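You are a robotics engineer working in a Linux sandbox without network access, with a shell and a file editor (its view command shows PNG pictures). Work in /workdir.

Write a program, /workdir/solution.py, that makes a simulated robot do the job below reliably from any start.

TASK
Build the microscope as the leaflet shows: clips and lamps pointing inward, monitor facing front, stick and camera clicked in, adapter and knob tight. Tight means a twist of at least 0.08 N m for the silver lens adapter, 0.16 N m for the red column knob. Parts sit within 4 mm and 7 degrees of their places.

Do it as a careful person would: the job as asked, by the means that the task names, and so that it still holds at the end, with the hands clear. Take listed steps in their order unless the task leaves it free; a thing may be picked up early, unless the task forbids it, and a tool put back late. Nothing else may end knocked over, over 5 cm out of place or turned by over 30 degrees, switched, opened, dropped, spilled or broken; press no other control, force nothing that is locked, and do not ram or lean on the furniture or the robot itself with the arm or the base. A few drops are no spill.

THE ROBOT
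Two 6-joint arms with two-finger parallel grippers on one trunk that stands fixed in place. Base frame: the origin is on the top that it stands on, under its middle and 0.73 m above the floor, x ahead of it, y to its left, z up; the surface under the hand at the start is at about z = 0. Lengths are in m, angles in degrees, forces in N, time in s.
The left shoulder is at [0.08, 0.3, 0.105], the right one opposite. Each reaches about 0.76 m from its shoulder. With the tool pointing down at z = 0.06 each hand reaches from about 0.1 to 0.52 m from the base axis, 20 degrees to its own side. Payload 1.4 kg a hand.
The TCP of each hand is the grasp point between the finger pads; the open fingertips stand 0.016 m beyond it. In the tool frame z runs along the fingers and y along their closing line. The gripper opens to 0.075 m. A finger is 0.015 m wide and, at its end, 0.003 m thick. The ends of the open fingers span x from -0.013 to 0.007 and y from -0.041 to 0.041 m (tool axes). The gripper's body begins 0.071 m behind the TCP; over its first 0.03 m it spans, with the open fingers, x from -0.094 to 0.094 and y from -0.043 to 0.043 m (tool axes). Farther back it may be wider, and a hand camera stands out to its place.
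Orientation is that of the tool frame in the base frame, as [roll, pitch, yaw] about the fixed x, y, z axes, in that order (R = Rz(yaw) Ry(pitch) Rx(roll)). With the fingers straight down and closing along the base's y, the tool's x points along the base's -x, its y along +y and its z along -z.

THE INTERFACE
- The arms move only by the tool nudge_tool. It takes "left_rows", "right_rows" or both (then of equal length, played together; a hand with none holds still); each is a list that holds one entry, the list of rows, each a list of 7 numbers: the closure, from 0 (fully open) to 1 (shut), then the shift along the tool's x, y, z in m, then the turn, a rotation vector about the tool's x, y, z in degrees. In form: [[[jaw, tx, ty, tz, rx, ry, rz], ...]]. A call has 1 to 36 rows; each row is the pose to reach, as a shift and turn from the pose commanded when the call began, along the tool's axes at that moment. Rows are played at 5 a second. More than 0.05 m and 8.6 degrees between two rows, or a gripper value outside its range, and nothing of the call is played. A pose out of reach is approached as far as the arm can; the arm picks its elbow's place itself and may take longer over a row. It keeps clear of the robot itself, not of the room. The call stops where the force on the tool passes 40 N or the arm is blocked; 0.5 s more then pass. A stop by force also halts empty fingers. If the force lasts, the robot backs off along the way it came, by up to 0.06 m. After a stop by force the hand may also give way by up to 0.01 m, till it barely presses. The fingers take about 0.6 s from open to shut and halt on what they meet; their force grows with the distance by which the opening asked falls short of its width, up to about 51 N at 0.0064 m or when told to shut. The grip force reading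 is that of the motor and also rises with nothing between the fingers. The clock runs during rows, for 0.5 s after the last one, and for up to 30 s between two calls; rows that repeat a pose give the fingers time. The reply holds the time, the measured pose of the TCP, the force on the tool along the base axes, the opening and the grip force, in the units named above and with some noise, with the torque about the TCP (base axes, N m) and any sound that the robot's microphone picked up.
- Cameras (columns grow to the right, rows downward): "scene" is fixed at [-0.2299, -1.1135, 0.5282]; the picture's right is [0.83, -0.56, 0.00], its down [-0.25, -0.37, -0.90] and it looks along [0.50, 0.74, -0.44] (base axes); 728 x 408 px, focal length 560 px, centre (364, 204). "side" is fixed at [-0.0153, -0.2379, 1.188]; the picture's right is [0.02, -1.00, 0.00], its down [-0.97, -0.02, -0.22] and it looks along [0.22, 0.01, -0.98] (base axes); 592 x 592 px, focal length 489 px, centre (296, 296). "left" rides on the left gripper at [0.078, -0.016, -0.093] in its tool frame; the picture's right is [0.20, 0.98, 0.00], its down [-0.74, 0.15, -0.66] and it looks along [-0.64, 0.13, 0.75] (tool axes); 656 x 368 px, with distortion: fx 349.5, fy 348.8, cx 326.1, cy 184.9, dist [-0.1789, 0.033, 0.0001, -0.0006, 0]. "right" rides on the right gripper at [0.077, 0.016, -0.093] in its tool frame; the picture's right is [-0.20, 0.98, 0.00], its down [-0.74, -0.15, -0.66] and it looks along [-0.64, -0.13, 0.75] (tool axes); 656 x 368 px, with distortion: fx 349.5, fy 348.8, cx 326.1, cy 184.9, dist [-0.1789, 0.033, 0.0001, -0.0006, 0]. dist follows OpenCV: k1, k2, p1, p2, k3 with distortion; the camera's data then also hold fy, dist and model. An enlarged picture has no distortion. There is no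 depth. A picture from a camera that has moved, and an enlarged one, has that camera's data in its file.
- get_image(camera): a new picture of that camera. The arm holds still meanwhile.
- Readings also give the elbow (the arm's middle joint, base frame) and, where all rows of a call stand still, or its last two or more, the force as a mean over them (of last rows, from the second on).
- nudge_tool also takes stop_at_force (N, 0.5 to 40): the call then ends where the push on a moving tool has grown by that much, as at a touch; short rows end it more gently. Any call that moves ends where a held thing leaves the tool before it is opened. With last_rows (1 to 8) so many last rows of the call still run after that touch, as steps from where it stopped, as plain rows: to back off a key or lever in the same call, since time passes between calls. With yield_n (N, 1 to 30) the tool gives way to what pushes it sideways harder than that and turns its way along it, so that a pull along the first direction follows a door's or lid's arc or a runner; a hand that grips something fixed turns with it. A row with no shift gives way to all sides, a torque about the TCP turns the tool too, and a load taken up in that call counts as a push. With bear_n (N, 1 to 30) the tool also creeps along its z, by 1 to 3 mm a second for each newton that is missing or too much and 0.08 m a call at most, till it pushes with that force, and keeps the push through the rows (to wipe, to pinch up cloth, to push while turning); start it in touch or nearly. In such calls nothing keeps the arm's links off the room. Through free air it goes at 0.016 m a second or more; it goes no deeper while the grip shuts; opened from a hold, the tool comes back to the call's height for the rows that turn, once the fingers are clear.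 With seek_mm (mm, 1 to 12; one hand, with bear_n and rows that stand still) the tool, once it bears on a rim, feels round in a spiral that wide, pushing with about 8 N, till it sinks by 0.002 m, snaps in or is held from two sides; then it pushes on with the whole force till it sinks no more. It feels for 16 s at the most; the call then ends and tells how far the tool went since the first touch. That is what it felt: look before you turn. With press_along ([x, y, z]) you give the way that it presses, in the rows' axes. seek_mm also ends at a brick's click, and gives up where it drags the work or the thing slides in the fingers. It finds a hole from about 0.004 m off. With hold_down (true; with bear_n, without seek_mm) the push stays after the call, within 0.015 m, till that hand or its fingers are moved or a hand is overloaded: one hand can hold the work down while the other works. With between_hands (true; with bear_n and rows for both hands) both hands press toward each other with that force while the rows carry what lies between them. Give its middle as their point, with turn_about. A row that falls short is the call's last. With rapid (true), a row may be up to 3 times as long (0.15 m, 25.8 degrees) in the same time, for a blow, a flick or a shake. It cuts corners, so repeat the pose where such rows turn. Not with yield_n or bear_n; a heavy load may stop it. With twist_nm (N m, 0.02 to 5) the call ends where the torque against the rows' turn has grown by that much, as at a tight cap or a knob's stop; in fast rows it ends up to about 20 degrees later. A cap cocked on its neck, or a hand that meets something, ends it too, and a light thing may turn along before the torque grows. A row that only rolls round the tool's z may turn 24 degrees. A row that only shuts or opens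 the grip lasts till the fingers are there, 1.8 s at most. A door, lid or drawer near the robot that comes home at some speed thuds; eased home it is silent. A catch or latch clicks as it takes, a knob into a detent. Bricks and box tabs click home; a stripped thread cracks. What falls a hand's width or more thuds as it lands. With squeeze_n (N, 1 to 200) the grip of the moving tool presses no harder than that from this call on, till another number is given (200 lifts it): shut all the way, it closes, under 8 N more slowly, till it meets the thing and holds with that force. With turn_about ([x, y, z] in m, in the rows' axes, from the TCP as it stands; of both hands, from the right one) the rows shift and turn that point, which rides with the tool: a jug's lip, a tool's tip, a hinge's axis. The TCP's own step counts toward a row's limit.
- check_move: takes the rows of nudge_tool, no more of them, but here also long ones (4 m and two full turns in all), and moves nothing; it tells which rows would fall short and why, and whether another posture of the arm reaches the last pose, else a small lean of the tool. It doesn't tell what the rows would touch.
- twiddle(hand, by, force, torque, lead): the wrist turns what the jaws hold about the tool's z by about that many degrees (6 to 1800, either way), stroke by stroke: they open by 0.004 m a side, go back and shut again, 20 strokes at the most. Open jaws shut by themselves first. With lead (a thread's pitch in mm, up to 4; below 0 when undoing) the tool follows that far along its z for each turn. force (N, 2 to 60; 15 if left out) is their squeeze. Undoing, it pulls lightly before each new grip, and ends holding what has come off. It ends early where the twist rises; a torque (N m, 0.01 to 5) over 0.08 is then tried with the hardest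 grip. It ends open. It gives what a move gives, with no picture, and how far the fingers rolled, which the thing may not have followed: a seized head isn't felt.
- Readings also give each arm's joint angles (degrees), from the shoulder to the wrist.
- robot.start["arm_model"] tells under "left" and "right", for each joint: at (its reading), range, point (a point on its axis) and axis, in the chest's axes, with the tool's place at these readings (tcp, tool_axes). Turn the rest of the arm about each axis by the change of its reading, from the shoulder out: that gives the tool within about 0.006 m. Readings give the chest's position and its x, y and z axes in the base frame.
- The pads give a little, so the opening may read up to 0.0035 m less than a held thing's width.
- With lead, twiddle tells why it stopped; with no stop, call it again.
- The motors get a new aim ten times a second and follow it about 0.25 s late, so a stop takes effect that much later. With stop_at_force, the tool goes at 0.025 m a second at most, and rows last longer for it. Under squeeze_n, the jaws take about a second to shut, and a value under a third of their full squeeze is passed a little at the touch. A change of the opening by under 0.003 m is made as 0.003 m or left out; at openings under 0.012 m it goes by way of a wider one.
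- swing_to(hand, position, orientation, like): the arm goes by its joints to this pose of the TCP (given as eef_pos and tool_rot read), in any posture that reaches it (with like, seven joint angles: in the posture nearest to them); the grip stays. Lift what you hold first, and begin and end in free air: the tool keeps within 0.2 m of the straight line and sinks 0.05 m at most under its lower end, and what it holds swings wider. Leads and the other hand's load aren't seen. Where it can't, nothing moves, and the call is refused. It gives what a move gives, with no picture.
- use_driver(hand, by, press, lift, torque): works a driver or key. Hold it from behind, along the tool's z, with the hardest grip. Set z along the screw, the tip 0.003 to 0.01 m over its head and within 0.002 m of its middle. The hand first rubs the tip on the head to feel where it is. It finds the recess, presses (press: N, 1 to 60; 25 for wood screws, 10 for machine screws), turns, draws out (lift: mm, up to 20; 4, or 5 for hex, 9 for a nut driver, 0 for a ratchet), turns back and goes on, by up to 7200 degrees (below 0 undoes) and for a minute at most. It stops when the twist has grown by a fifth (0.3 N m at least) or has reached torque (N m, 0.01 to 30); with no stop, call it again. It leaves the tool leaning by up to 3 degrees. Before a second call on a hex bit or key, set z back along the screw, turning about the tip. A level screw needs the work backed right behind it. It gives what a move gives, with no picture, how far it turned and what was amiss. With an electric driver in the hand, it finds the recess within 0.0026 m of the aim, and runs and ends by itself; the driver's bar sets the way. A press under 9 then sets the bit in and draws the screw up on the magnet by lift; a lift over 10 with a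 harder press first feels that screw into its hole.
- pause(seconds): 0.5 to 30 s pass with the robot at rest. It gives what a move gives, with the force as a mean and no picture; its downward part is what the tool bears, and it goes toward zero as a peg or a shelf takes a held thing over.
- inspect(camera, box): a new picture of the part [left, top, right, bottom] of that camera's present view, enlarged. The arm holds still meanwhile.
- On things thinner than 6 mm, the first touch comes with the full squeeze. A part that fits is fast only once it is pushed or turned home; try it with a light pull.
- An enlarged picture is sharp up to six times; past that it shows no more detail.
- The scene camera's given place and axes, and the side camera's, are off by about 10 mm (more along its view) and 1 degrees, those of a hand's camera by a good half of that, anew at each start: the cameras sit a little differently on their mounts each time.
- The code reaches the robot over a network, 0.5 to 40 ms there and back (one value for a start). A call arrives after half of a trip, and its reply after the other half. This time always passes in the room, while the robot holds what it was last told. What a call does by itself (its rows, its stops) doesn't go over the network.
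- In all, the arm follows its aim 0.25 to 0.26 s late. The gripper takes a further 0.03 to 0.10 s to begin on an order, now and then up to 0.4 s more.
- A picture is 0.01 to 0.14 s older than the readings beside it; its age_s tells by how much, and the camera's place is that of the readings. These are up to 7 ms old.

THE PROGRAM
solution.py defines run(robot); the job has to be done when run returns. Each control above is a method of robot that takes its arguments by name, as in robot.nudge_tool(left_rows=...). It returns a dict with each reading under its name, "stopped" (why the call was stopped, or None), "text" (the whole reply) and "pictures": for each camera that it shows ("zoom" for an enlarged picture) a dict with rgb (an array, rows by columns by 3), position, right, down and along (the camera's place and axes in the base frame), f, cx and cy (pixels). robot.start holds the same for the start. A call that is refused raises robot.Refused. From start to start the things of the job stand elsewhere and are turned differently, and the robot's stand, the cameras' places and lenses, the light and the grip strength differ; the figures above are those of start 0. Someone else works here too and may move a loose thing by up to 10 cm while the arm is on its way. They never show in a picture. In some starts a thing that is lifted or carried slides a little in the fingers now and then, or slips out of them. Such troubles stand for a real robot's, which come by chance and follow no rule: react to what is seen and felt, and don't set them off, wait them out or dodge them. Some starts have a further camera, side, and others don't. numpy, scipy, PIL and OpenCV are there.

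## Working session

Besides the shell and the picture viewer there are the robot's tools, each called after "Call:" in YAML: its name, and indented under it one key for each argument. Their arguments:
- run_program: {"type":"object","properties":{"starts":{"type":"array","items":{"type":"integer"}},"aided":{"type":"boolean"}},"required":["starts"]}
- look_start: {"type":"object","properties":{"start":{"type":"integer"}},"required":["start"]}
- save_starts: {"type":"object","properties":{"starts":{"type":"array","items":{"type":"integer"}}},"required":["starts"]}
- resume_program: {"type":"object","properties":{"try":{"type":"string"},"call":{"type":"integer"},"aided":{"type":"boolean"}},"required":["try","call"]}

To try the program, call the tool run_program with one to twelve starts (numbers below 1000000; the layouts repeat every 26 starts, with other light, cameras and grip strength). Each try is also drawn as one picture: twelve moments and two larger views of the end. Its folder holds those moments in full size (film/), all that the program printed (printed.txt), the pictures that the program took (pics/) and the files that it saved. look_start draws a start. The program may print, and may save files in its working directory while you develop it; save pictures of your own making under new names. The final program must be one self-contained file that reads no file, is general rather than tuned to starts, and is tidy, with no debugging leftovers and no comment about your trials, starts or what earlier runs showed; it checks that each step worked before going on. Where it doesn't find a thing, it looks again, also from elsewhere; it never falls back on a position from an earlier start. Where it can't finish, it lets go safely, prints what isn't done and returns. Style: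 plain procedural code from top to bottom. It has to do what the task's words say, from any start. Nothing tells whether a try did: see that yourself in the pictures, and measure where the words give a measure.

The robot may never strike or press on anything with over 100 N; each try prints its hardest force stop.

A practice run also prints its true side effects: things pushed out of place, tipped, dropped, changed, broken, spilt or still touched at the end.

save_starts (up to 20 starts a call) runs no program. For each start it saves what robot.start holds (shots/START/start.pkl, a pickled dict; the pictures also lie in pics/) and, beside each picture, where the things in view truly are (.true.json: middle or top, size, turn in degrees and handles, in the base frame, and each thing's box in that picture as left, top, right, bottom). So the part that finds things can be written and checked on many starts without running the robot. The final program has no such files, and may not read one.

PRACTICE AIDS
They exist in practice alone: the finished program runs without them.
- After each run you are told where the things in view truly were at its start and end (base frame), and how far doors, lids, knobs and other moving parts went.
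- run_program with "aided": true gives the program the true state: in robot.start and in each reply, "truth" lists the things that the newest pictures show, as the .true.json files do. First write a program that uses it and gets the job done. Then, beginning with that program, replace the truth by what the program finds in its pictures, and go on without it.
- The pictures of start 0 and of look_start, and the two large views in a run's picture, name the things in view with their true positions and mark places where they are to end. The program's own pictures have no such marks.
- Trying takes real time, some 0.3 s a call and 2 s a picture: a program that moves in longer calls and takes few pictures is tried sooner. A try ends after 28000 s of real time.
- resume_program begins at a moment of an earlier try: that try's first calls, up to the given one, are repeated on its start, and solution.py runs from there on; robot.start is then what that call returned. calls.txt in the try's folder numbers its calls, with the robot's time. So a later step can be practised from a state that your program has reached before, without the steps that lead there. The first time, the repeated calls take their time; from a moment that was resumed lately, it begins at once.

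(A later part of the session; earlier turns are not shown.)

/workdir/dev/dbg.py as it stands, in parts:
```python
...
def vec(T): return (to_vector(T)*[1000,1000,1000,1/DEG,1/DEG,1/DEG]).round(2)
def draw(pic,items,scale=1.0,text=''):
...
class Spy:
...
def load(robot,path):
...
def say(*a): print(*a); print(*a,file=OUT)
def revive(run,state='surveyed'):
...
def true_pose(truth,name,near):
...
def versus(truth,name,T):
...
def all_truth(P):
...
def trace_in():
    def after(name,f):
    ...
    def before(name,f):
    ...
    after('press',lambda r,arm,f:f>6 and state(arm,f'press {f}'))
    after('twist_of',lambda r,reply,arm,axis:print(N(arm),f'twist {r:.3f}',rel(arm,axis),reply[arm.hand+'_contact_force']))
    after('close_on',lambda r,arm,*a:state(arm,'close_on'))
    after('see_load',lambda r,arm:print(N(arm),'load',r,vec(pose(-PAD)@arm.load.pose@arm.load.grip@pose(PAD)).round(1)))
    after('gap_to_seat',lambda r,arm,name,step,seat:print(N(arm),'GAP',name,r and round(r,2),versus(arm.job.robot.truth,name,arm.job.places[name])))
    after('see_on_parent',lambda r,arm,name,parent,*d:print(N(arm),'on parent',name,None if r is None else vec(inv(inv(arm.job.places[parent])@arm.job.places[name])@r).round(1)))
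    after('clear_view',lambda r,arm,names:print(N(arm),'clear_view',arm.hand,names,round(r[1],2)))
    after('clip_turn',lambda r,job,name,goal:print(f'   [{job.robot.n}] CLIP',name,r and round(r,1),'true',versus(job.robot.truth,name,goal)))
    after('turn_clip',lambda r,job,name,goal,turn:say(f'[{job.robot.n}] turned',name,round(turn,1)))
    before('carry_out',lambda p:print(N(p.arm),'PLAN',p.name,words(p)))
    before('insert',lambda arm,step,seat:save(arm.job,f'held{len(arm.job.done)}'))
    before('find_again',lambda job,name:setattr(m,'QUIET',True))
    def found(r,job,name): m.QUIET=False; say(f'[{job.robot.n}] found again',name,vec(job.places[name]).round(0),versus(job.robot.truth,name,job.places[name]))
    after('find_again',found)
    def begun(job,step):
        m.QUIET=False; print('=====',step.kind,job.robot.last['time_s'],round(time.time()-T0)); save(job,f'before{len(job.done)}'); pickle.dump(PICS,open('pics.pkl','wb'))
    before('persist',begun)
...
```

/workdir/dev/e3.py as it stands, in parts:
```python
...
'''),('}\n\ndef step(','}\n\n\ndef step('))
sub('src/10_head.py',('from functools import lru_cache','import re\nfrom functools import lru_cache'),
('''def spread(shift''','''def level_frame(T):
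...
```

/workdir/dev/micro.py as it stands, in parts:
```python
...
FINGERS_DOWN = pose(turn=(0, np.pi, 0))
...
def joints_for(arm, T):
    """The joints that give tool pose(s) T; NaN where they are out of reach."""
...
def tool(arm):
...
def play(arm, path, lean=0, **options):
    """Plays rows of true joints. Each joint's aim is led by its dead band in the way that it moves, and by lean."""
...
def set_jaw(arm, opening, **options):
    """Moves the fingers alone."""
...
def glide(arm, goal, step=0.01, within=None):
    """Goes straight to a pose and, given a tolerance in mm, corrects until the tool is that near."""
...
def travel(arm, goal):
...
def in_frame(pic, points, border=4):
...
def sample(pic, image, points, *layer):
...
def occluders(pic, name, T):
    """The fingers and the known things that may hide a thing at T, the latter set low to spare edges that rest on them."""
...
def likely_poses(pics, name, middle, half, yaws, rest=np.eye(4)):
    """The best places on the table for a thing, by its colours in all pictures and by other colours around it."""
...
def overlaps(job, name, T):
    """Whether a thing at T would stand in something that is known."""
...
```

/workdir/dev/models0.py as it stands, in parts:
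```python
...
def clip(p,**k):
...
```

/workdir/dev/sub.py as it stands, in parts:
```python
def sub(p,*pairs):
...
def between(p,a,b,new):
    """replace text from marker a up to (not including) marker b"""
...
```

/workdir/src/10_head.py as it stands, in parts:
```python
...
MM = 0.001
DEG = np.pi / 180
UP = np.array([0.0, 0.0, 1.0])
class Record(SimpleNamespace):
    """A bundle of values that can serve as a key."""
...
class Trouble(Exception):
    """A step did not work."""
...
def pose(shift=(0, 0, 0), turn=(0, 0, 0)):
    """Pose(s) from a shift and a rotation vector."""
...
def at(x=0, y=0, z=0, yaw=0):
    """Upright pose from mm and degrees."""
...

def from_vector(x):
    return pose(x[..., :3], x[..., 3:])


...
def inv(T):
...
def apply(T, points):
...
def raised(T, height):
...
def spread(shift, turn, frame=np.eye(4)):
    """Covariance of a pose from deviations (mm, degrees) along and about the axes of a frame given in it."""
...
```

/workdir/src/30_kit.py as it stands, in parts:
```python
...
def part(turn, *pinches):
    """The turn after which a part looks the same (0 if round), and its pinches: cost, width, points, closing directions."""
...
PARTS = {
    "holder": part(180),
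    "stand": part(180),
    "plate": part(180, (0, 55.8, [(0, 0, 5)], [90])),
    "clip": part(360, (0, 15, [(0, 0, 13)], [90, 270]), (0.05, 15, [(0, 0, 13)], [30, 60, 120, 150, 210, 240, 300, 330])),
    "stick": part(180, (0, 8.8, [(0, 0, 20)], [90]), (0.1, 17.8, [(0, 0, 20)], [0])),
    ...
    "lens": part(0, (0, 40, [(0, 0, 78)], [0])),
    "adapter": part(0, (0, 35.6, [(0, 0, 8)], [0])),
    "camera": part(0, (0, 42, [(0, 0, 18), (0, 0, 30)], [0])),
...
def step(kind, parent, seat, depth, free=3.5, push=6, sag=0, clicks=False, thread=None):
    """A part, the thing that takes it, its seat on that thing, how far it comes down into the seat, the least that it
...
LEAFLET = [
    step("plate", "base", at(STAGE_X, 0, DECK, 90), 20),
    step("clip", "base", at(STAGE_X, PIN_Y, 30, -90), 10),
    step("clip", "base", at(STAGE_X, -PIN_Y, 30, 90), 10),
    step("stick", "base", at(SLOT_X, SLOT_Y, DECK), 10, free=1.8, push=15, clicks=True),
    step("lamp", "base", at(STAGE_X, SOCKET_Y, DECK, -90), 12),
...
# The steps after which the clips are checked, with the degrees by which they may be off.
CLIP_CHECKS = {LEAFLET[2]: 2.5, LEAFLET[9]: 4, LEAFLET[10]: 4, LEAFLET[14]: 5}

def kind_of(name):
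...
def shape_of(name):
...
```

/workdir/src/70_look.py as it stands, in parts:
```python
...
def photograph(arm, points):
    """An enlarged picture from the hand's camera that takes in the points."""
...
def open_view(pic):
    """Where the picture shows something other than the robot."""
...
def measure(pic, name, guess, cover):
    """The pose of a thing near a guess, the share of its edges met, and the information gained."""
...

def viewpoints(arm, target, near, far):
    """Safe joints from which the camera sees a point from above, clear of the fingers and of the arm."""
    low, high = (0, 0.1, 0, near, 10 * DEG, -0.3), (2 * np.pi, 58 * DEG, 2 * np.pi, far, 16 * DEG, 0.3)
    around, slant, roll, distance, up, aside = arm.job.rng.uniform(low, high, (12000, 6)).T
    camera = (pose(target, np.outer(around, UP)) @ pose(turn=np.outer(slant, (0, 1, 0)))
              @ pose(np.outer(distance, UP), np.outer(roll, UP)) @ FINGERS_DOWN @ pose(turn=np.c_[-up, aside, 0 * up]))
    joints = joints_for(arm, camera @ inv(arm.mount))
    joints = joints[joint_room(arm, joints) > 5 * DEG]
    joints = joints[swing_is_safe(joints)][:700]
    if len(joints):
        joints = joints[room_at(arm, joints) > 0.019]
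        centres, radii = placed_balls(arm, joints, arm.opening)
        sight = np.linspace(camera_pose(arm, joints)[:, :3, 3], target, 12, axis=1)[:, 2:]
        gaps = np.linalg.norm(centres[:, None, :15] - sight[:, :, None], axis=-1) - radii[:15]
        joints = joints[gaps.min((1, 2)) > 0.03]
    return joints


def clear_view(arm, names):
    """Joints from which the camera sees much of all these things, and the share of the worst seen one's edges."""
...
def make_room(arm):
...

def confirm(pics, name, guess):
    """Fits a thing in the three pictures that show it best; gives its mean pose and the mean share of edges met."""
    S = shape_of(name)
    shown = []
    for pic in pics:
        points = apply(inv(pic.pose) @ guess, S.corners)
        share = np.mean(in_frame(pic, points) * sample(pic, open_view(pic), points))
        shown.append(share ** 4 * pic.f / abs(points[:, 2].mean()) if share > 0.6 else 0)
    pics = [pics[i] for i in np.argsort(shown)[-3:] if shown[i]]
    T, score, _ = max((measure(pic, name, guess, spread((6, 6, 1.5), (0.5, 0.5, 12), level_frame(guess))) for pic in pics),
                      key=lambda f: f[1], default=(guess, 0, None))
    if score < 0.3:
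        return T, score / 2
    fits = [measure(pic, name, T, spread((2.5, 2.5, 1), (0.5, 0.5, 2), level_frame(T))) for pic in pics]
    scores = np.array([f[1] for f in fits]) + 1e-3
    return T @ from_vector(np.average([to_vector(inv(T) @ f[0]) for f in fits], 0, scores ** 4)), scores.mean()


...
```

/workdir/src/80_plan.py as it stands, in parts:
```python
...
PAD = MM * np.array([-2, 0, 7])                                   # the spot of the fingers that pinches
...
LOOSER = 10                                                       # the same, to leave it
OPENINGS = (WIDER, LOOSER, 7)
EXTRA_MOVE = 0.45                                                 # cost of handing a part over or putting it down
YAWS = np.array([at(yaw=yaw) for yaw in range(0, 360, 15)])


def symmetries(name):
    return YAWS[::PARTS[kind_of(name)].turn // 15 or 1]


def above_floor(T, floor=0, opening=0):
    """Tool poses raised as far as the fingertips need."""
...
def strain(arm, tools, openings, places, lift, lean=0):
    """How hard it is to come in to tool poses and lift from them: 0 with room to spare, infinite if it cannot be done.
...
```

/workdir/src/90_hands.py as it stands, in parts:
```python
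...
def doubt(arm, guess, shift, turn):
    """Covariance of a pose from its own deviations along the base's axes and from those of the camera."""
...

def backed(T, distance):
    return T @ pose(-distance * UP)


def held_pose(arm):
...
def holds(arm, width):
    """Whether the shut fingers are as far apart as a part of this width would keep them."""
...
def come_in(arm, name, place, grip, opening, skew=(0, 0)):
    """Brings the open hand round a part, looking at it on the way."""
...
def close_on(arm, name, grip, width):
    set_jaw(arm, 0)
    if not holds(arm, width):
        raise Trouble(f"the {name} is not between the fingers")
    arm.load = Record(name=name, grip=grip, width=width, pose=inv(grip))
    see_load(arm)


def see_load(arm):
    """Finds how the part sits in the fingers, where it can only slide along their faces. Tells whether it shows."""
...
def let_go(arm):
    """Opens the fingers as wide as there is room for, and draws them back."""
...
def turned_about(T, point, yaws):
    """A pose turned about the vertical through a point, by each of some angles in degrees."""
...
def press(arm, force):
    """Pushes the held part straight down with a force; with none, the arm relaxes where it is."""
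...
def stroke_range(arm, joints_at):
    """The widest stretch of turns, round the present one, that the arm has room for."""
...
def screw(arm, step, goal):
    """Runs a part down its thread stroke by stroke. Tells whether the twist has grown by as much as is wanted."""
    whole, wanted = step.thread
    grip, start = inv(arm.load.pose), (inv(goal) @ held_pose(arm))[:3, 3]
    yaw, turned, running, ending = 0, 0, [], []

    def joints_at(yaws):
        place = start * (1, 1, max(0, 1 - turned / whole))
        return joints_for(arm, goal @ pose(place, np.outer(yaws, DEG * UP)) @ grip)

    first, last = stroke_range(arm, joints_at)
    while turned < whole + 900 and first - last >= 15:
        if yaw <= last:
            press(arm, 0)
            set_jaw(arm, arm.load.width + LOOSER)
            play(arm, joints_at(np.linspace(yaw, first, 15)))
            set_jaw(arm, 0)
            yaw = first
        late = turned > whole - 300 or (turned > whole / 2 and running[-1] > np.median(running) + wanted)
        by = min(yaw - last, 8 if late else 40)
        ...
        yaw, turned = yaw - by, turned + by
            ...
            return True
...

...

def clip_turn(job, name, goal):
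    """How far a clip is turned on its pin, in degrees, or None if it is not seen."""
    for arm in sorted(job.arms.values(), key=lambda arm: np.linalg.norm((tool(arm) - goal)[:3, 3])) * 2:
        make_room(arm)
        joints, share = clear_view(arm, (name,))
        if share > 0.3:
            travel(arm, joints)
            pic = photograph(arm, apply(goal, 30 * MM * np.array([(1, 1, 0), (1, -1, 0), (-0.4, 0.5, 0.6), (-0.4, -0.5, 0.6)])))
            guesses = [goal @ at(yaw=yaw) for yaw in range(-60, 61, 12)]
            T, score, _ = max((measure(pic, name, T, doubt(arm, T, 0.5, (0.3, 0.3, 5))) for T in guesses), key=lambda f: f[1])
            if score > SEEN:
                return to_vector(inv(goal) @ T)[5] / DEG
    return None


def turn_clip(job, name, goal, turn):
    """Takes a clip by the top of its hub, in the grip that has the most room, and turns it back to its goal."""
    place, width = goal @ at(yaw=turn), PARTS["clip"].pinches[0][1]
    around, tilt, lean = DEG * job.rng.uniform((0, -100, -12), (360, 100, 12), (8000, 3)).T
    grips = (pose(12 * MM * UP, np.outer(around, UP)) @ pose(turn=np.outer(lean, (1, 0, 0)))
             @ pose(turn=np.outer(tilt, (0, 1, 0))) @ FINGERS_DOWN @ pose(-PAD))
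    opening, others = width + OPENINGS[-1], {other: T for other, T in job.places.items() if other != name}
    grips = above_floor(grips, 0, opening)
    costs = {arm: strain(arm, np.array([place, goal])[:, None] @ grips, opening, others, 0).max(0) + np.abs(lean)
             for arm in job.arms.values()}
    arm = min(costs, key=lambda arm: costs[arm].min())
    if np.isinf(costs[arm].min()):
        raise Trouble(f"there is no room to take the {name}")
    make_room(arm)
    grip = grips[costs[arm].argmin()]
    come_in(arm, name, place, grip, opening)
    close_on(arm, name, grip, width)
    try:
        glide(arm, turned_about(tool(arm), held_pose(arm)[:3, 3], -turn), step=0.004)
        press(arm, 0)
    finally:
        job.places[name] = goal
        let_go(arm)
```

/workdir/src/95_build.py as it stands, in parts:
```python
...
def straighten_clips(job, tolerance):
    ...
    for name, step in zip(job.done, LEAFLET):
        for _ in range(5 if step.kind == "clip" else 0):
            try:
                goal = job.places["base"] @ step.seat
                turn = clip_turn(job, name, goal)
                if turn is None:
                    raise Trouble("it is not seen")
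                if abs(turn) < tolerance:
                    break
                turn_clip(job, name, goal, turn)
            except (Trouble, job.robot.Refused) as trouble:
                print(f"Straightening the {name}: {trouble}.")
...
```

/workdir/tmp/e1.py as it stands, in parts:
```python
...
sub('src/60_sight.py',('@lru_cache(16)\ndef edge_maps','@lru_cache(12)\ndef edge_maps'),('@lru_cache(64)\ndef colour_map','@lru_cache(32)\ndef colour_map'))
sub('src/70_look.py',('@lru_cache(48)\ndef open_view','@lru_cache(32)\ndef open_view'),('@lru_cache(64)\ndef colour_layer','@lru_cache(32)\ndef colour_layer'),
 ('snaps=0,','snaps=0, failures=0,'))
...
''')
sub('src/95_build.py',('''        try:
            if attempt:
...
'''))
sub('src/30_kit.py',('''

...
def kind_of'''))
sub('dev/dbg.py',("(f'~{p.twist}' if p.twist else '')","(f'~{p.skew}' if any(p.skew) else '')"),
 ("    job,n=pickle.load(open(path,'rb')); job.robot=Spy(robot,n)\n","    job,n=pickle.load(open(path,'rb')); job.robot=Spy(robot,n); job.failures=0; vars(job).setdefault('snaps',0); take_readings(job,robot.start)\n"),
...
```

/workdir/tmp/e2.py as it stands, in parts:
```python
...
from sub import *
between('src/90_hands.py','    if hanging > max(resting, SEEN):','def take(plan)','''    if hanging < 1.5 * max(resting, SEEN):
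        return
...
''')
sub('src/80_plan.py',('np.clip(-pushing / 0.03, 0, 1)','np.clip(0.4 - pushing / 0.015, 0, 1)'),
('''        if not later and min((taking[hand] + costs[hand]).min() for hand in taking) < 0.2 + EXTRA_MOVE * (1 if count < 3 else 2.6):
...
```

```bash
cd /workdir/dev; python3 - <<'E'
from sub import *
# screw: regrip higher, check the grip
sub('src/30_kit.py',('"adapter": part(0, (0, 35.6, [(0, 0, 8)], [0])),','"adapter": part(0, (0, 35.6, [(0, 0, 13)], [0])),'))
sub('src/90_hands.py',('''    whole, wanted = step.thread
    grip, start = inv(arm.load.pose), (inv(goal) @ held_pose(arm))[:3, 3]
    yaw, turned, running, ending = 0, 0, [], []

    def joints_at(yaws):
        place = start * (1, 1, max(0, 1 - turned / whole))
        return joints_for(arm, goal @ pose(place, np.outer(yaws, DEG * UP)) @ grip)

    first, last = stroke_range(arm, joints_at)
    while turned < whole + 900 and first - last >= 15:
        if yaw <= last:
            press(arm, 0)
            set_jaw(arm, arm.load.width + LOOSER)
            play(arm, joints_at(np.linspace(yaw, first, 15)))
            set_jaw(arm, 0)
            yaw = first
''','''    (whole, wanted), load = step.thread, arm.load
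    start, yaw, turned, running, ending = (inv(goal) @ held_pose(arm))[:3, 3], 0, 0, [], []

    def joints_at(yaws):
        place = start * (1, 1, max(0, 1 - turned / whole))
        return joints_for(arm, goal @ pose(place, np.outer(yaws, DEG * UP)) @ inv(load.pose))

    def grip_anew():
        """Takes the part at the start of a stroke, high enough for the fingers to stay off what is under it."""
        for higher in (2, 4, 6):
            press(arm, 0)
            set_jaw(arm, load.width + LOOSER)
            load.pose = inv(raised(load.grip, higher * MM))
            play(arm, joints_at(np.linspace(yaw if higher == 2 else first, first, 15)))
            set_jaw(arm, 0)
            if holds(arm, load.width - 1):
                return
        raise Trouble(f"the {load.name} is not between the fingers")

    first, last = stroke_range(arm, joints_at)
    while turned < whole + 900 and first - last >= 15:
        if yaw <= last:
            grip_anew()
            yaw = first
'''))
sub('src/80_plan.py',('YAWS = np.array([at(yaw=yaw) for yaw in range(0, 360, 15)])\n',''))
sub('src/10_head.py',('''def from_vector(x):''','''YAWS = np.array([at(yaw=yaw) for yaw in range(0, 360, 15)])


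def yaw_of(T):
    return np.arctan2(T[..., 1, 0], T[..., 0, 0]) / DEG


def from_vector(x):'''))
sub('src/70_look.py',('''def viewpoints(arm, target, near, far):''','''def find_tongue(pic, name, hub):
    """A clip's pose, turned about its hub to where the edges tell most about that turn; None if no turn stands out."""
    poses, scores, infos = map(np.array, zip(*[measure(pic, name, T, spread(0.7, (0.3, 0.3, 6))) for T in hub @ YAWS]))
    merit = scores * infos[:, 5, 5]
    best = poses[merit.argmax()]
    return best if merit.max() > 2.5 * merit[np.abs(yaw_of(inv(best) @ poses)) > 20].max() else None


def viewpoints(arm, target, near, far):'''),
('''def confirm(pics, name, guess):
    """Fits a thing in the three pictures that show it best; gives its mean pose and the mean share of edges met."""
    S = shape_of(name)
    shown = []
    for pic in pics:
        points = apply(inv(pic.pose) @ guess, S.corners)
        share = np.mean(in_frame(pic, points) * sample(pic, open_view(pic), points))
        shown.append(share ** 4 * pic.f / abs(points[:, 2].mean()) if share > 0.6 else 0)
    pics = [pics[i] for i in np.argsort(shown)[-3:] if shown[i]]
''','''def showing(pics, name, T):
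    """The three pictures that show a thing best."""
    shown = []
    for pic in pics:
        points = apply(inv(pic.pose) @ T, shape_of(name).corners)
        share = np.mean(in_frame(pic, points) * sample(pic, open_view(pic), points))
        shown.append(share ** 4 * pic.f / abs(points[:, 2].mean()) if share > 0.6 else 0)
    return [pics[i] for i in np.argsort(shown)[:-4:-1] if shown[i]]


def confirm(pics, name, guess):
    """Fits a thing in the pictures that show it best; gives its mean pose and the mean share of edges met."""
    pics = showing(pics, name, guess)
'''),
('''    if score < 0.3:
        return False
    job.places |=''','''    if score < 0.3:
        return False
    if kind_of(name) == "clip":
        turned = (find_tongue(pic, name, T) for pic in showing(pics, name, T))
        T = next((place for place in turned if place is not None), T)
    job.places |='''))
sub('src/90_hands.py',('''def backed(T, distance):''','''def tongue_turn(arm, name, guess):
    """By how many degrees a clip is turned from a pose, going by a new picture; None if that does not tell."""
    pic = photograph(arm, apply(guess @ YAWS, [(0.032, 0, 0), (0.01, 0, 0.016)]).reshape(-1, 3))
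    seen = find_tongue(pic, name, measure(pic, name, guess, doubt(arm, guess, 0.7, 0.3))[0])
    return None if seen is None else yaw_of(inv(guess) @ seen)


def backed(T, distance):'''),
('''    arm.load = Record(name=name, grip=grip, width=width, pose=inv(grip))
    see_load(arm)
''','''    spin = tongue_turn(arm, name, tool(arm) @ inv(grip)) if kind_of(name) == "clip" else None
    grip = at(yaw=-spin) @ grip if spin else grip
    arm.load = Record(name=name, grip=grip, width=width, pose=inv(grip))
    see_load(arm)
'''))
between('src/90_hands.py','def clip_turn(',None,'''def clip_turn(job, name, goal):
    """How far a clip is turned on its pin, in degrees."""
    for arm in sorted(job.arms.values(), key=lambda arm: np.linalg.norm((tool(arm) - goal)[:3, 3])) * 2:
        make_room(arm)
        joints, share = clear_view(arm, (name,))
        if share > 0.3:
            travel(arm, joints)
            turn = tongue_turn(arm, name, goal)
            if turn is not None:
                return turn
    raise Trouble("its tongue is not seen")


def turn_clip(job, name, goal):
    """Takes a clip by the top of its hub, in the grip that has the most room, and turns it to a goal."""
    place, width = job.places[name], PARTS["clip"].pinches[0][1]
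    around, tilt, lean = DEG * job.rng.uniform((0, -100, -12), (360, 100, 12), (8000, 3)).T
    grips = (pose(12 * MM * UP, np.outer(around, UP)) @ pose(turn=np.outer(lean, (1, 0, 0)))
             @ pose(turn=np.outer(tilt, (0, 1, 0))) @ FINGERS_DOWN @ pose(-PAD))
    opening, others = width + OPENINGS[-1], {other: T for other, T in job.places.items() if other != name}
    grips = above_floor(grips, 0, opening)
    costs = {arm: strain(arm, np.array([place, goal])[:, None] @ grips, opening, others, 0).max(0) + np.abs(lean)
             for arm in job.arms.values()}
    arm = min(costs, key=lambda arm: costs[arm].min())
    if np.isinf(costs[arm].min()):
        raise Trouble("there is no room to take it")
    make_room(arm)
    grip = grips[costs[arm].argmin()]
    come_in(arm, name, place, grip, opening)
    close_on(arm, name, grip, width)
    try:
        glide(arm, turned_about(tool(arm), held_pose(arm)[:3, 3], yaw_of(inv(held_pose(arm)) @ goal)), step=0.004)
        press(arm, 0)
    finally:
        job.places[name] = goal
        let_go(arm)


''')
sub('src/95_build.py',('''        for _ in range(5 if step.kind == "clip" else 0):
            try:
                goal = job.places["base"] @ step.seat
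                turn = clip_turn(job, name, goal)
                if turn is None:
                    raise Trouble("it is not seen")
                if abs(turn) < tolerance:
                    break
                turn_clip(job, name, goal, turn)
''','''        for _ in range(8 if step.kind == "clip" else 0):
            try:
                goal = job.places["base"] @ step.seat
                turn = clip_turn(job, name, goal)
                job.places[name] = goal @ at(yaw=turn)
                if abs(turn) < tolerance:
                    break
                turn_clip(job, name, goal @ at(yaw=turn - np.clip(turn, -60, 60)))
'''))
sub('src/30_kit.py',('{LEAFLET[2]: 2.5, LEAFLET[9]: 4, LEAFLET[10]: 4, LEAFLET[14]: 5}','{LEAFLET[2]: 3, LEAFLET[10]: 4.5, LEAFLET[14]: 5}'))
sub('dev/dbg.py',("after('turn_clip',lambda r,job,name,goal,turn:say(f'[{job.robot.n}] turned',name,round(turn,1)))","after('turn_clip',lambda r,job,name,goal:say(f'[{job.robot.n}] turned',name))\n    before('find_tongue',lambda *a:Q.append(getattr(m,'QUIET',False)) or setattr(m,'QUIET',True))\n    after('find_tongue',lambda r,pic,name,hub:setattr(m,'QUIET',Q.pop()) or print(f'   [{pic.n}] tongue',None if r is None else (round(float(yaw_of(inv(hub)@r)),1),versus(pic.truth,name,r))))"),("JOB=[]","JOB=[]; Q=[]"))
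E
sh build.sh; python3 names.py; cat ../runs/032_start11/log.txt | tail -40 | cut -c1-160; ls ../runs/032_start11
```

```text
2026 lines; long: []
   [30] l base 0.63 d=[ 0.8 -1.1  0.8 -0.1  0.   0.1] 
   [33] l base 0.59 d=[ 0.2 -1.2 -0.9 -0.2 -0.2 -0.2] 
   [35] l base 0.58 d=[ 0.  -0.4  0.5 -0.2  0.1  0.1] 
   [37] l base 0.57 d=[ 0.6  0.4  0.6 -0.1 -0.1 -0.1] 
   [39] l base 0.59 d=[ 1.1  0.5 -1.2 -0.   0.2  0. ] 
   [41] l base 0.61 d=[-0.4 -0.3 -0.5 -0.1 -0.1 -0.1] 
   [43] l base 0.60 d=[-0.4 -0.2  0.1 -0.   0.1  0. ] 
   [48] r base 0.63 d=[ -4.4 -10.8  -1.8  -2.4   0.4   1. ] 
   [50] r base 0.67 d=[-1.5  2.2 -0.9  0.6  0.1 -0. ] 
   [53] r base 0.67 d=[-1.4 -0.4 -0.6  0.2  0.6 -0.2] 
   [56] r base 0.66 d=[-0.7 -0.7 -0.1  0.1  0.3 -0. ] 
   [58] r base 0.71 d=[ 0.3  0.2  0.2 -0.3  0.2  0.4] 
   [60] r base 0.66 d=[ 0.6 -0.4  1.3  0.2 -0.1 -0.1] 
   [62] r base 0.63 d=[-0.   1.  -0.6 -0.1  0.   0.2] 
   [64] r base 0.61 d=[ 0.2  0.5  0.9  0.2 -0.   0.1] 
   [66] r base 0.61 d=[-0.3 -0.3 -0.6 -0.1  0.  -0.2] 
   [68] r base 0.60 d=[ 0.2 -1.4 -0.4 -0.2  0.  -0.2] 
   [70] r base 0.64 d=[-1.   2.2 -0.3  0.2  0.2  0.2] 
   [72] r base 0.62 d=[-0.3 -0.1 -0.4 -0.  -0.   0.1] 
   [74] r base 0.70 d=[ 0.1  0.2  0.   0.1 -0.  -0.2] 
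   [76] r base 0.67 d=[ 0.6  0.3 -0.1  0.1 -0.1  0.2] 
base [ 315.54 -319.46    0.      0.      0.      0.33]
[181] >> Stopped: not found: lens. Not fitted: plate, clip, clip, stick, lamp, lamp, long sleeve, focus arm, lens, adapter, camera, short sleeve, bracket, knob,
  File "/workdir/dev/micro.py", line 1980, in run
    survey(job)
    ~~~~~~^^^^^
  File "/workdir/dev/dbg.py", line 109, in g
    def g(*a,**k): r=f0(*a,**k); f(r,*a,**k); return r
                     ~~^^^^^^^^
  File "/workdir/dev/dbg.py", line 113, in g
    def g(*a,**k): f(*a,**k); return f0(*a,**k)
                                     ~~^^^^^^^^
  File "/workdir/dev/micro.py", line 1164, in survey
    raise Trouble("not found: " + ", ".join(name for name in LOOSE if name not in job.places))

   [181] - l tool [177.62 613.44 320.64] q [ 69. -22.   7. -47.  -1.   0.] F [1.4, 0.4, 1.7] M [-0.01, 0.0, -0.03] open 0.0 t 410.6
   [181] - r tool [  59.96 -787.53  209.95] q [-110.   33.  -22.  -25.  -54.  100.] F [-0.5, -1.5, 1.3] M [0.12, 0.01, -0.03] open 0.0 t 410.6
[181] saved trouble181
plate [ 238. -124.    5.] yaw -86.0 tilt 0
real s 487 in calls 375 cpu 58 MB 401
calls.txt
film
film.png
fits
log.pkl
log.txt
pics
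pics.pkl
printed.txt
solution.py
trouble181.pkl
```

```bash
cd /workdir/dev; cat > t_lens.py <<'E'
from dbg import *
job,P,get=revive('032_start11','trouble181'); places=dict(job.places)
for n,T in places.items(): print(n,vec(T).round(0))
truth=all_truth(P.values()); print([(t['name'],t['centre']) for t in truth])
pics=[get(n) for n in P if n>76][:16]; job.places=places
base=places['base']; name='lens'
g=likely_poses(pics,name,base[:2,3]+(0.04,-0.06),(0.28,0.5),[0.])
for T,mer in g[:25]: print(vec(T)[:2],round(mer,2),overlaps(job,name,T),round(confirm(pics,name,T)[1],2))
W=true_pose(truth,name,np.eye(4)); print(vec(W),confirm(pics,name,W)[1],overlaps(job,name,W))
ims=[draw(p,[(shape_of(name),inv(p.pose)@W,occluders(p,name,W),(0,255,255))]) for p in showing(pics,name,W)]
cv2.imwrite('/workdir/tmp/a.jpg',np.vstack(ims))
E
python3 t_lens.py
```

```text
table [0. 0. 0. 0. 0. 0.]
mast [0. 0. 0. 0. 0. 0.]
left foot [ 64. 301. 106.   0.  -1.   0.]
right foot [  68. -302.  106.   -0.   -1.    0.]
base [ 316. -319.    0.    0.    0.    0.]
surroundings [ 316. -319.    0.    0.    0.    0.]
loose parts [ 316. -319.    0.    0.    0.    0.]
holder [ 357. -106.    0.    0.    0.   16.]
stick [ 373. -164.   18.    0.    0.   16.]
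first lamp [ 357. -106.   18.    0.    0.   16.]
second lamp [341. -48.  18.   0.   0.  16.]
stand [ 436. -750.    0.    0.   -0.  -32.]
monitor [ 436. -750.    5.    0.   -0.  -32.]
plate [ 237. -123.    1.    0.    0.  -86.]
knob [ 255. -718.    1.   -0.    0.   -0.]
focus arm [ 291. -521.    1.   -0.    0.   -0.]
bracket [ 521. -365.    0.   -0.   -0.  -96.]
camera [ 286. -617.    0.   -0.    0.    0.]
long sleeve [ 454. -152.   -1.    0.    0.   -1.]
short sleeve [434. -14.  -1.   0.  -0. -26.]
adapter [ 173. -649.   -0.   -0.    0.    0.]
first clip [ 122.    6.   -0.   -0.    0. -114.]
second clip [276.  -6.  -0.  -0.   0. -84.]
[('blue stage plate', [0.238, -0.124, 0.005]), ('stage clip', [0.119, -0.006, 0.007]), ('spot lamp', [0.35, -0.046, 0.051]), ('stage clip', [0.277, -0.018, 0.007]), ('spot lamp', [0.366, -0.104, 0.051]), ('long column sleeve', [0.454, -0.154, 0.039]), ('short column sleeve', [0.434, -0.015, 0.023]), ('focus arm', [0.241, -0.52, 0.014]), ('zoom lens', [0.286, -0.611, 0.046]), ('grey monitor bracket', [0.514, -0.43, 0.011]), ('small monitor', [0.434, -0.752, 0.045]), ('red memory stick', [0.371, -0.163, 0.031]), ('silver lens adapter', [0.172, -0.648, 0.012]), ('blue camera', [0.369, -0.572, 0.021]), ('red column knob', [0.254, -0.717, 0.009]), ('black divider', [0.269, 0.152, 0.036]), ('microscope base', [0.315, -0.32, 0.101]), ('wooden monitor holder', [0.434, -0.752, 0.009]), ('wooden lamp holder', [0.356, -0.107, 0.009]), ('microscope leaflet', [0.604, -0.075, 0.133]), ('black divider', [0.301, 0.152, 0.036]), ('black divider', [0.429, 0.152, 0.036]), ('red scrap tray', [0.2, -0.98, 0.012]), ('black divider', [0.461, 0.152, 0.036]), ('white dock', [0.41, 0.295, 0.026])]
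[ 289.54 -610.46] 0.53 True 0.61
[ 448.54 -154.46] 0.46 True 0.08
[433.54 -13.46] 0.41 True 0.11
[ 367.54 -571.46] 0.41 False 0.0
[ 514.54 -427.46] 0.37 True 0.02
[ 124.54 -271.46] 0.37 False 0.08
[ 124.54 -247.46] 0.36 False 0.04
[460.54  79.54] 0.32 False 0.08
[ 127.54 -292.46] 0.31 True 0.09
[ 511.54 -457.46] 0.31 True 0.08
[ 256.54 -721.46] 0.31 False 0.05
[ 595.54 -829.46] 0.3 False 0.02
[ 502.54 -493.46] 0.3 True 0.06
[268.54 115.54] 0.3 False 0.07
[ 604.54 -856.46] 0.29 False 0.03
[424.54 109.54] 0.28 False 0.08
[379.54 109.54] 0.27 False 0.07
[ 124.54 -226.46] 0.27 False 0.04
[403.54 109.54] 0.26 False 0.07
[370.54  82.54] 0.26 False 0.03
[412.54 -13.46] 0.26 True 0.1
[ 574.54 -829.46] 0.26 False 0.02
[ 583.54 -856.46] 0.25 False 0.03
[391.54  82.54] 0.25 False 0.03
[ 616.54 -835.46] 0.25 False 0.0
[ 286. -611.    0.    0.    0.  -75.] 0.6156031349618104 True
```

```bash
cd /workdir/dev; cat > t_lens.py <<'E'
from dbg import *
job,P,get=revive('032_start11','trouble181'); places=dict(job.places)
truth=all_truth(P.values())
pics=[get(n) for n in P if n>76][:16]; job.places={k:v for k,v in places.items() if k not in ('camera','long sleeve','short sleeve','adapter','first clip','second clip')}
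base=places['base']; name='camera'
g=likely_poses(pics,name,base[:2,3]+(0.04,-0.06),(0.28,0.5),[0.])
for T,mer in g[:12]: print(vec(T)[:2],round(mer,2),overlaps(job,name,T),round(confirm(pics,name,T)[1],2))
W=true_pose(truth,name,np.eye(4)); print(vec(W),confirm(pics,name,W)[1],overlaps(job,name,W))
ims=[draw(p,[(shape_of(name),inv(p.pose)@W,occluders(p,name,W),(0,255,255))]) for p in showing(pics,name,W)]
cv2.imwrite('/workdir/tmp/a.jpg',np.vstack(ims))
E
python3 t_lens.py; cat t_survey.py 2>/dev/null | head -30; ls
```

```text
[ 370.54 -571.46] 0.55 False 0.0
[ 253.54 -718.46] 0.49 True 0.1
[433.54 -16.46] 0.41 False 0.09
[ 502.54 -496.46] 0.37 True 0.07
[ 511.54 -424.46] 0.37 True 0.08
[ 289.54 -613.46] 0.35 False 0.34
[337.54 -37.46] 0.35 True 0.12
[ 454.54 -151.46] 0.34 False 0.22
[  79.54 -217.46] 0.31 True 0.06
[  85.54 -271.46] 0.29 True 0.07
[ 508.54 -451.46] 0.29 True 0.03
[ 505.54 -475.46] 0.29 True 0.06
[ 369. -572.    0.   -0.   -0. -114.] 0.0 False
__pycache__
bases.pkl
build.sh
c1.py
c2.py
c3.py
c4.py
calls.py
clips.py
dbg.py
e1.py
e2.py
e3.py
ed1.py
fake.py
fits
g1.py
g2.py
g3.py
g4.py
jolts.py
k.py
kin0.py
lay.py
lay2.py
m1.py
micro.py
models0.py
mont.py
names.py
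o1.py
o2.py
o3.py
o4.py
o5.py
o6.py
o7.py
o8.py
p1.py
p2.py
p3.py
p4.py
p5.py
q1.py
r1.py
r2.py
r3.py
r4.py
s1.py
s2.py
s3.py
sample.py
series.py
show.sh
sub.py
t1.py
t2.py
t3.py
t4.py
t5.py
t_lens.py
t_tongue.py
thr.py
thr2.py
track.py
u1.py
v.py
w1.py
w2.py
w3.py
w4.py
w5.py
w6.py
w7.py
x_thread.pyTraceback (most recent call last):
  File "/workdir/dev/t_lens.py", line 10, in <module>
    cv2.imwrite('/workdir/tmp/a.jpg',np.vstack(ims))
                                     ~~~~~~~~~^^^^^
    return _nx.concatenate(arrs, 0, dtype=dtype, casting=casting)
           ~~~~~~~~~~~~~~~^^^^^^^^^^^^^^^^^^^^^^^^^^^^^^^^^^^^^^^
ValueError: need at least one array to concatenate
```

View /workdir/tmp/a.jpg

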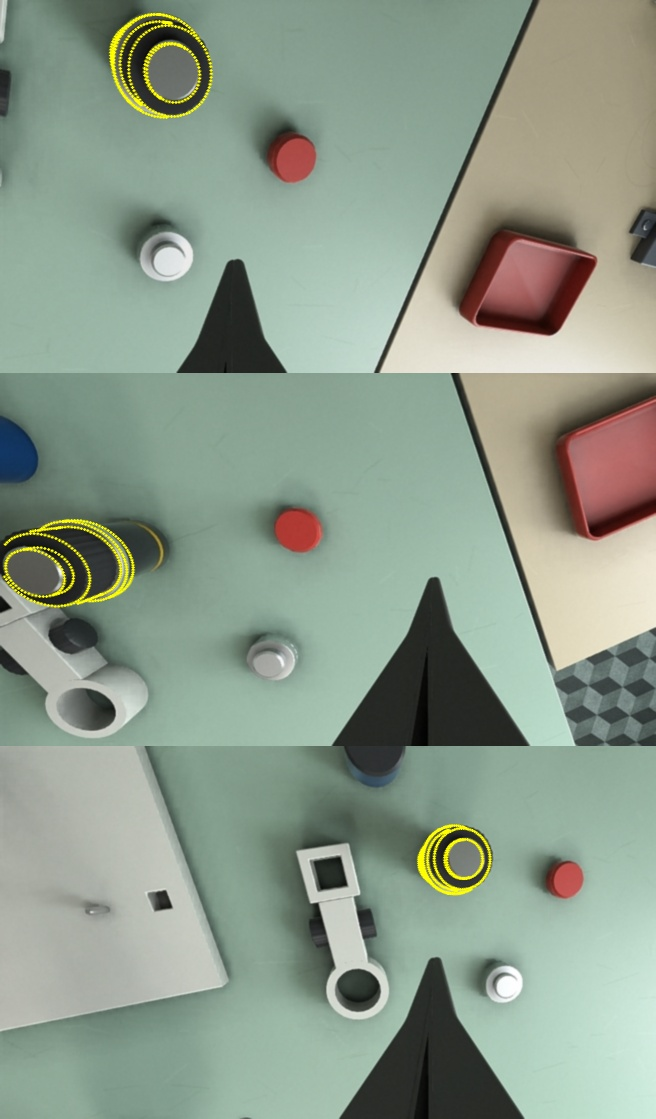

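```bash
cd /workdir; python3 - <<'E'
import pickle,glob,re,numpy as np
for f in sorted(glob.glob('runs/0[2-3][0-9]_*/log.pkl')):
    try: L=pickle.load(open(f,'rb'))
    except Exception: continue
    if not L or len(L[0])!=4: continue
    for i,(n,k,kw,r) in enumerate(L):
        s=r.get('stopped')
        if s and 'push' not in s and 'grown' not in s:
            h='left' if 'left_rows' in kw else 'right'
            # last close
            j=i
            while j>0 and not (L[j][1]=='nudge_tool' and h+'_rows' in L[j][2] and L[j][2][h+'_rows'][0][-1][0]<0.999): j-=1
            c=next((x for x in L[j+1:i+1] if x[1]=='nudge_tool' and h+'_rows' in x[2]),L[i])
            print(f[5:-8],n,s[:70],h,np.round(r[h+'_eef_pos'],3),'closed at',np.round(c[3][h+'_eef_pos'],3),'dt',round(r['time_s']-c[3]['time_s'],1),'op',c[3][h+'_opening'],r.get('heard'))
E
grep -n "bracket is not where" -B12 runs/032_start8/log.txt | cut -c1-150 | head -30; grep -h "found again" runs/0[23]*/log.txt | cut -c1-140
```

```text
028_start1 428 stopped in row 1 (left hand): the arm was blocked; the commanded pose  left [0.33  0.247 0.067] closed at [0.316 0.399 0.044] dt 224.2 op 0.0081 None
028_start1 494 stopped in row 2 (left hand): the arm was blocked; the commanded pose  left [0.333 0.249 0.068] closed at [0.316 0.399 0.044] dt 284.7 op 0.0081 None
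028_start1 658 stopped in row 12 (left hand): the force on the tool changed by as muc left [0.396 0.216 0.172] closed at [0.316 0.399 0.044] dt 579.4 op 0.0081 None
028_start1 678 stopped in row 12 (left hand): the force on the tool changed by as muc left [0.393 0.218 0.166] closed at [0.316 0.399 0.044] dt 606.4 op 0.0081 None
028_start1 709 stopped in row 16 (left hand): the force on the tool changed by as muc left [0.404 0.215 0.18 ] closed at [0.316 0.399 0.044] dt 664.5 op 0.0081 None
028_start1 744 stopped in row 17 (left hand): the force on the tool changed by as muc left [0.405 0.214 0.181] closed at [0.316 0.399 0.044] dt 728.3 op 0.0081 None
028_start1 850 stopped in row 29 (left hand): the force on the tool changed by as muc left [0.33  0.176 0.14 ] closed at [0.408 0.307 0.061] dt 23.3 op 0.029 None
028_start1 1112 stopped in row 13 (left hand): the force on the tool changed by as muc left [0.323 0.177 0.195] closed at [0.397 0.447 0.042] dt 17.7 op 0.0293 None
028_start20 124 stopped in row 6 (right hand): the held thing left the tool; the comma right [0.216 0.134 0.046] closed at [0.215 0.135 0.021] dt 1.7 op 0.0552 None
028_start20 968 stopped in row 1 (left hand): the force on the tool changed by as much left [ 0.389 -0.156  0.259] closed at [ 0.35  -0.325  0.072] dt 37.3 op 0.0135 None
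028_start4 352 stopped in row 25 (right hand): the force on the tool changed by as mu right [ 0.327 -0.32   0.161] closed at [ 0.387 -0.138  0.067] dt 22.3 op 0.0295 None
028_start4 712 stopped in row 5 (right hand): the held thing left the tool; the comma right [ 0.394 -0.553  0.155] closed at [ 0.373 -0.564  0.021] dt 4.7 op 0.0232 thud
028_start4 765 stopped in row 1 (left hand): the force on the tool changed by as much left [ 0.332 -0.322  0.197] closed at [ 0.408 -0.128  0.138] dt 38.7 op 0.0353 None
028_start5 308 stopped in row 23 (right hand): the force on the tool changed by as mu right [ 0.382 -0.27   0.155] closed at [ 0.43  -0.138  0.054] dt 19.6 op 0.0291 None
028_start5 311 stopped in row 15 (right hand): the force on the tool changed by as mu right [ 0.381 -0.269  0.106] closed at [ 0.43  -0.138  0.054] dt 29.3 op 0.0291 None
028_start5 611 stopped in row 5 (right hand): the held thing left the tool; the comma right [ 0.554 -0.459  0.134] closed at [ 0.545 -0.449  0.017] dt 4.4 op 0.0235 None
032_start27 650 stopped in row 25 (left hand): the force on the tool changed by as muc left [0.329 0.177 0.149] closed at [0.409 0.307 0.061] dt 19.7 op 0.029 None
032_start27 653 stopped in row 4 (left hand): the force on the tool changed by as much left [0.329 0.178 0.147] closed at [0.409 0.307 0.061] dt 27.3 op 0.029 None
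032_start36 473 stopped in row 1 (left hand): the force on the tool changed by as much left [ 0.297 -0.136  0.041] closed at [0.378 0.254 0.034] dt 24.8 op 0.0211 None
032_start36 508 stopped in row 21 (right hand): the force on the tool changed by as mu right [ 0.384 -0.072  0.172] closed at [0.477 0.014 0.055] dt 19.1 op 0.0293 None
032_start36 540 stopped in row 20 (right hand): the force on the tool changed by as mu right [ 0.379 -0.072  0.134] closed at [ 0.376 -0.229  0.015] dt 20.9 op 0.0377 None
032_start44 468 stopped in row 17 (right hand): the force on the tool changed by as mu right [ 0.375 -0.068  0.141] closed at [ 0.235 -0.218  0.019] dt 26.3 op 0.0378 None
032_start6 424 stopped in row 20 (right hand): the force on the tool changed by as mu right [ 0.337 -0.321  0.19 ] closed at [ 0.408 -0.254  0.071] dt 23.5 op 0.0292 None
032_start6 427 stopped in row 20 (right hand): the force on the tool changed by as mu right [ 0.336 -0.321  0.123] closed at [ 0.408 -0.254  0.071] dt 34.4 op 0.0292 None
032_start6 430 stopped in row 4 (right hand): the force on the tool changed by as muc right [ 0.336 -0.321  0.114] closed at [ 0.408 -0.254  0.071] dt 42.0 op 0.0292 None
032_start6 433 stopped in row 4 (right hand): the force on the tool changed by as muc right [ 0.336 -0.322  0.091] closed at [ 0.408 -0.254  0.071] dt 49.8 op 0.0292 None
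032_start6 725 stopped in row 12 (right hand): the force on the tool changed by as mu right [ 0.326 -0.322  0.195] closed at [ 0.377 -0.177  0.041] dt 17.6 op 0.0292 None
032_start6 1088 stopped in row 4 (left hand): the arm was blocked; the commanded pose  left [ 0.322 -0.361  0.265] closed at [0.265 0.076 0.286] dt 35.8 op 0.0136 None
032_start6 1111 stopped in row 4 (left hand): the arm was blocked; the commanded pose  left [ 0.323 -0.36   0.266] closed at [0.265 0.076 0.286] dt 66.3 op 0.0136 None
032_start6 1117 stopped in row 1 (left hand): the force on the tool changed by as much left [ 0.323 -0.36   0.266] closed at [0.265 0.076 0.286] dt 77.1 op 0.0136 None
032_start6 1135 stopped in row 2 (left hand): the force on the tool changed by as much left [ 0.325 -0.36   0.266] closed at [0.265 0.076 0.286] dt 114.7 op 0.0136 None
032_start6 1138 stopped in row 5 (left hand): the force on the tool changed by as much left [ 0.325 -0.362  0.264] closed at [0.265 0.076 0.286] dt 123.6 op 0.0136 None
032_start7 389 stopped in row 28 (right hand): the force on the tool changed by as mu right [ 0.326 -0.32   0.153] closed at [ 0.37  -0.147  0.065] dt 21.6 op 0.0292 None
032_start8 347 stopped in row 25 (right hand): the force on the tool changed by as mu right [ 0.324 -0.322  0.173] closed at [ 0.371 -0.129  0.073] dt 20.5 op 0.0292 None
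032_start8 350 stopped in row 17 (right hand): the force on the tool changed by as mu right [ 0.325 -0.322  0.116] closed at [ 0.371 -0.129  0.073] dt 30.6 op 0.0292 None
032_start8 353 stopped in row 5 (right hand): the force on the tool changed by as muc right [ 0.325 -0.322  0.114] closed at [ 0.371 -0.129  0.073] dt 38.5 op 0.0292 None
032_start8 676 stopped in row 4 (left hand): the arm was blocked; the commanded pose  left [ 0.346 -0.316  0.191] closed at [0.276 0.022 0.203] dt 23.8 op 0.0351 None
032_start8 679 stopped in row 4 (left hand): the arm was blocked; the commanded pose  left [ 0.347 -0.318  0.177] closed at [0.276 0.022 0.203] dt 31.1 op 0.0351 None
032_start9 124 stopped in row 35 (right hand): the held thing left the tool; the comm right [ 0.236 -0.312  0.078] closed at [ 0.144 -0.117  0.02 ] dt 10.6 op 0.0551 None
591-   [617] to -1.5 [ 1.1  0.6  1.7 -0.2  1.2 -0.8] [1.6, -0.5, 3.5]
592-   [618] slide_home True [ 0.7  0.9 -0.7 -0.1  1.3 -0.7]
593-   [622] r base 0.37 d=[ 0.6 -0.2 -0.2  0.  -0.1 -0.1] 
594-   [623] r short sleeve 0.65 d=[ 0.4 -0.6 -0.2  0.   0.2  0. ] err=[ 1.6 -2.3 -0.7] tilt=[ 0.1 -0. ] yaw=0.1
595-   [623] r short sleeve 0.55 d=[ 0.6 -1.5 -0.7 -0.5  0.6 -2.2] err=[ 1.9 -3.2 -1.2] tilt=[0.5 0.5] yaw=-2.1
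596-   [623] on parent short sleeve [ 0.4 -0.6 -0.2  0.   0.2  0. ]
597-   [623] GAP short sleeve 0.25 err=[ 0.8 -1.4 -0.4] tilt=[0. 0.] yaw=0.2
598-===== bracket 1047.1 1631
599-[623] saved before12
600-   [623] PLAN bracket 0.59 r+0>l+90
601-   [626] r bracket 0.48 d=[ 2.8 -1.5  0.5 -0.  -0.1 -0.4] err=[ 0.1 -2.8 -0.6] tilt=[ 0.  -0.1] yaw=-0.4
602-   [628] r bracket 0.01 d=[ 0.1  2.9 -0.   0.   0.   4. ] err=[35.2 33.2 -0.6] tilt=[-0.  -0.1] yaw=18.7
603:[628] >> Fitting the bracket: the bracket is not where it was.
[135] found again plate [221. 126.   0.  -0.   0. -63.] err=[-0.4 -0.4  0.1] tilt=[0.1 0.1] yaw=0.1
[610] found again short sleeve [429. 236.  -1.  -0.   0.  26.] err=[-0.3  1.8 -0.6] tilt=[0. 0.] yaw=0.7
[372] found again focus arm [ 226. -504.    1.    0.   -0.    7.] err=[0.6 1.3 0.9] tilt=[-0. -0.] yaw=0.5
[722] found again bracket [ 360. -501.   -0.   -0.   -0.  -59.] err=[ 1.   0.7 -0. ] tilt=[-0.1  0.1] yaw=-0.1
[561] found again short sleeve [414.  96.  -0.   0.  -0. -14.] err=[-0.7  0.3 -0.4] tilt=[-0.  -0.1] yaw=0.1
[621] found again bracket [ 554. -357.   -1.    0.   -0.  -94.] err=[-1.  -0.4 -0.8] tilt=[-0.1 -0. ] yaw=-0.0
[341] found again second lamp [288. 514.  17.   0.   0.  14.] err=[-36.4  -8.2  30.1] tilt=[ 0.  -0.2] yaw=2.3
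[356] found again second lamp [289. 513.  17.   0.   0.  14.] err=[-35.9  -8.7  30.4] tilt=[ 0.  -0.2] yaw=2.2
[367] found again second lamp [289. 513.  18.   0.  -0.  14.] err=[-36.1  -8.6  30.7] tilt=[-0.1 -0. ] yaw=2.1
[382] found again second lamp [289. 513.  17.   0.  -0.  14.] err=[-35.3  -8.8  29.8] tilt=[-0.1 -0.1] yaw=2.3
[397] found again second lamp [288. 513.  17.   0.  -0.  14.] err=[-36.7  -8.7  30. ] tilt=[-0.  -0.2] yaw=2.2
[412] found again second lamp [288. 514.  18.   0.  -0.  14.] err=[-36.9  -7.9  30.6] tilt=[-0. -0.] yaw=2.1
[427] found again second lamp [290. 514.  17.   0.  -0.  14.] err=[-35.1  -7.8  30. ] tilt=[-0.  -0.2] yaw=1.9
[157] found again first clip [102. 550.  -0.   0.   0. -80.] err=[ 0.4  2.1 -0.3] tilt=[ 0. -0.] yaw=-0.6
[807] found again bracket [ 635. -203.   -0.    0.   -0. -112.] err=[ 2.1 -0.8 -0.3] tilt=[-0.1  0. ] yaw=-0.3
[395] found again focus arm [ 244. -223.    1.    0.   -0.   -7.] err=[0.3 0.6 0.6] tilt=[-0.  -0.2] yaw=-0.0
[417] found again focus arm [ 244. -224.    0.    0.    0.   -7.] err=[0.4 0.3 0.1] tilt=[ 0.1 -0.1] yaw=-0.0
[439] found again focus arm [ 243. -223.    0.    0.    0.   -7.] err=[0.1 0.6 0.4] tilt=[ 0.1 -0.1] yaw=-0.1
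[742] found again bracket [ 513. -144.   -0.    0.   -0.  -96.] err=[ 0.6  0.2 -0.4] tilt=[-0.2 -0.1] yaw=-0.0
[636] found again bracket [ 361. -510.   -1.   -0.    0.  -91.] err=[-0.2 -2.8 -0.8] tilt=[ 0.1 -0. ] yaw=0.6
[167] >> Fitting the plate: the plate was not found again.
    raise Trouble(f"the {name} was not found again")
[208] >> Fitting the plate: the plate was not found again.
    raise Trouble(f"the {name} was not found again")
[248] >> Fitting the plate: the plate was not found again.
    raise Trouble(f"the {name} was not found again")
[287] >> Fitting the plate: the plate was not found again.
    raise Trouble(f"the {name} was not found again")
[327] >> Fitting the plate: the plate was not found again.
    raise Trouble(f"the {name} was not found again")
[367] >> Fitting the plate: the plate was not found again.
    raise Trouble(f"the {name} was not found again")
[408] >> Fitting the plate: the plate was not found again.
    raise Trouble(f"the {name} was not found again")
```

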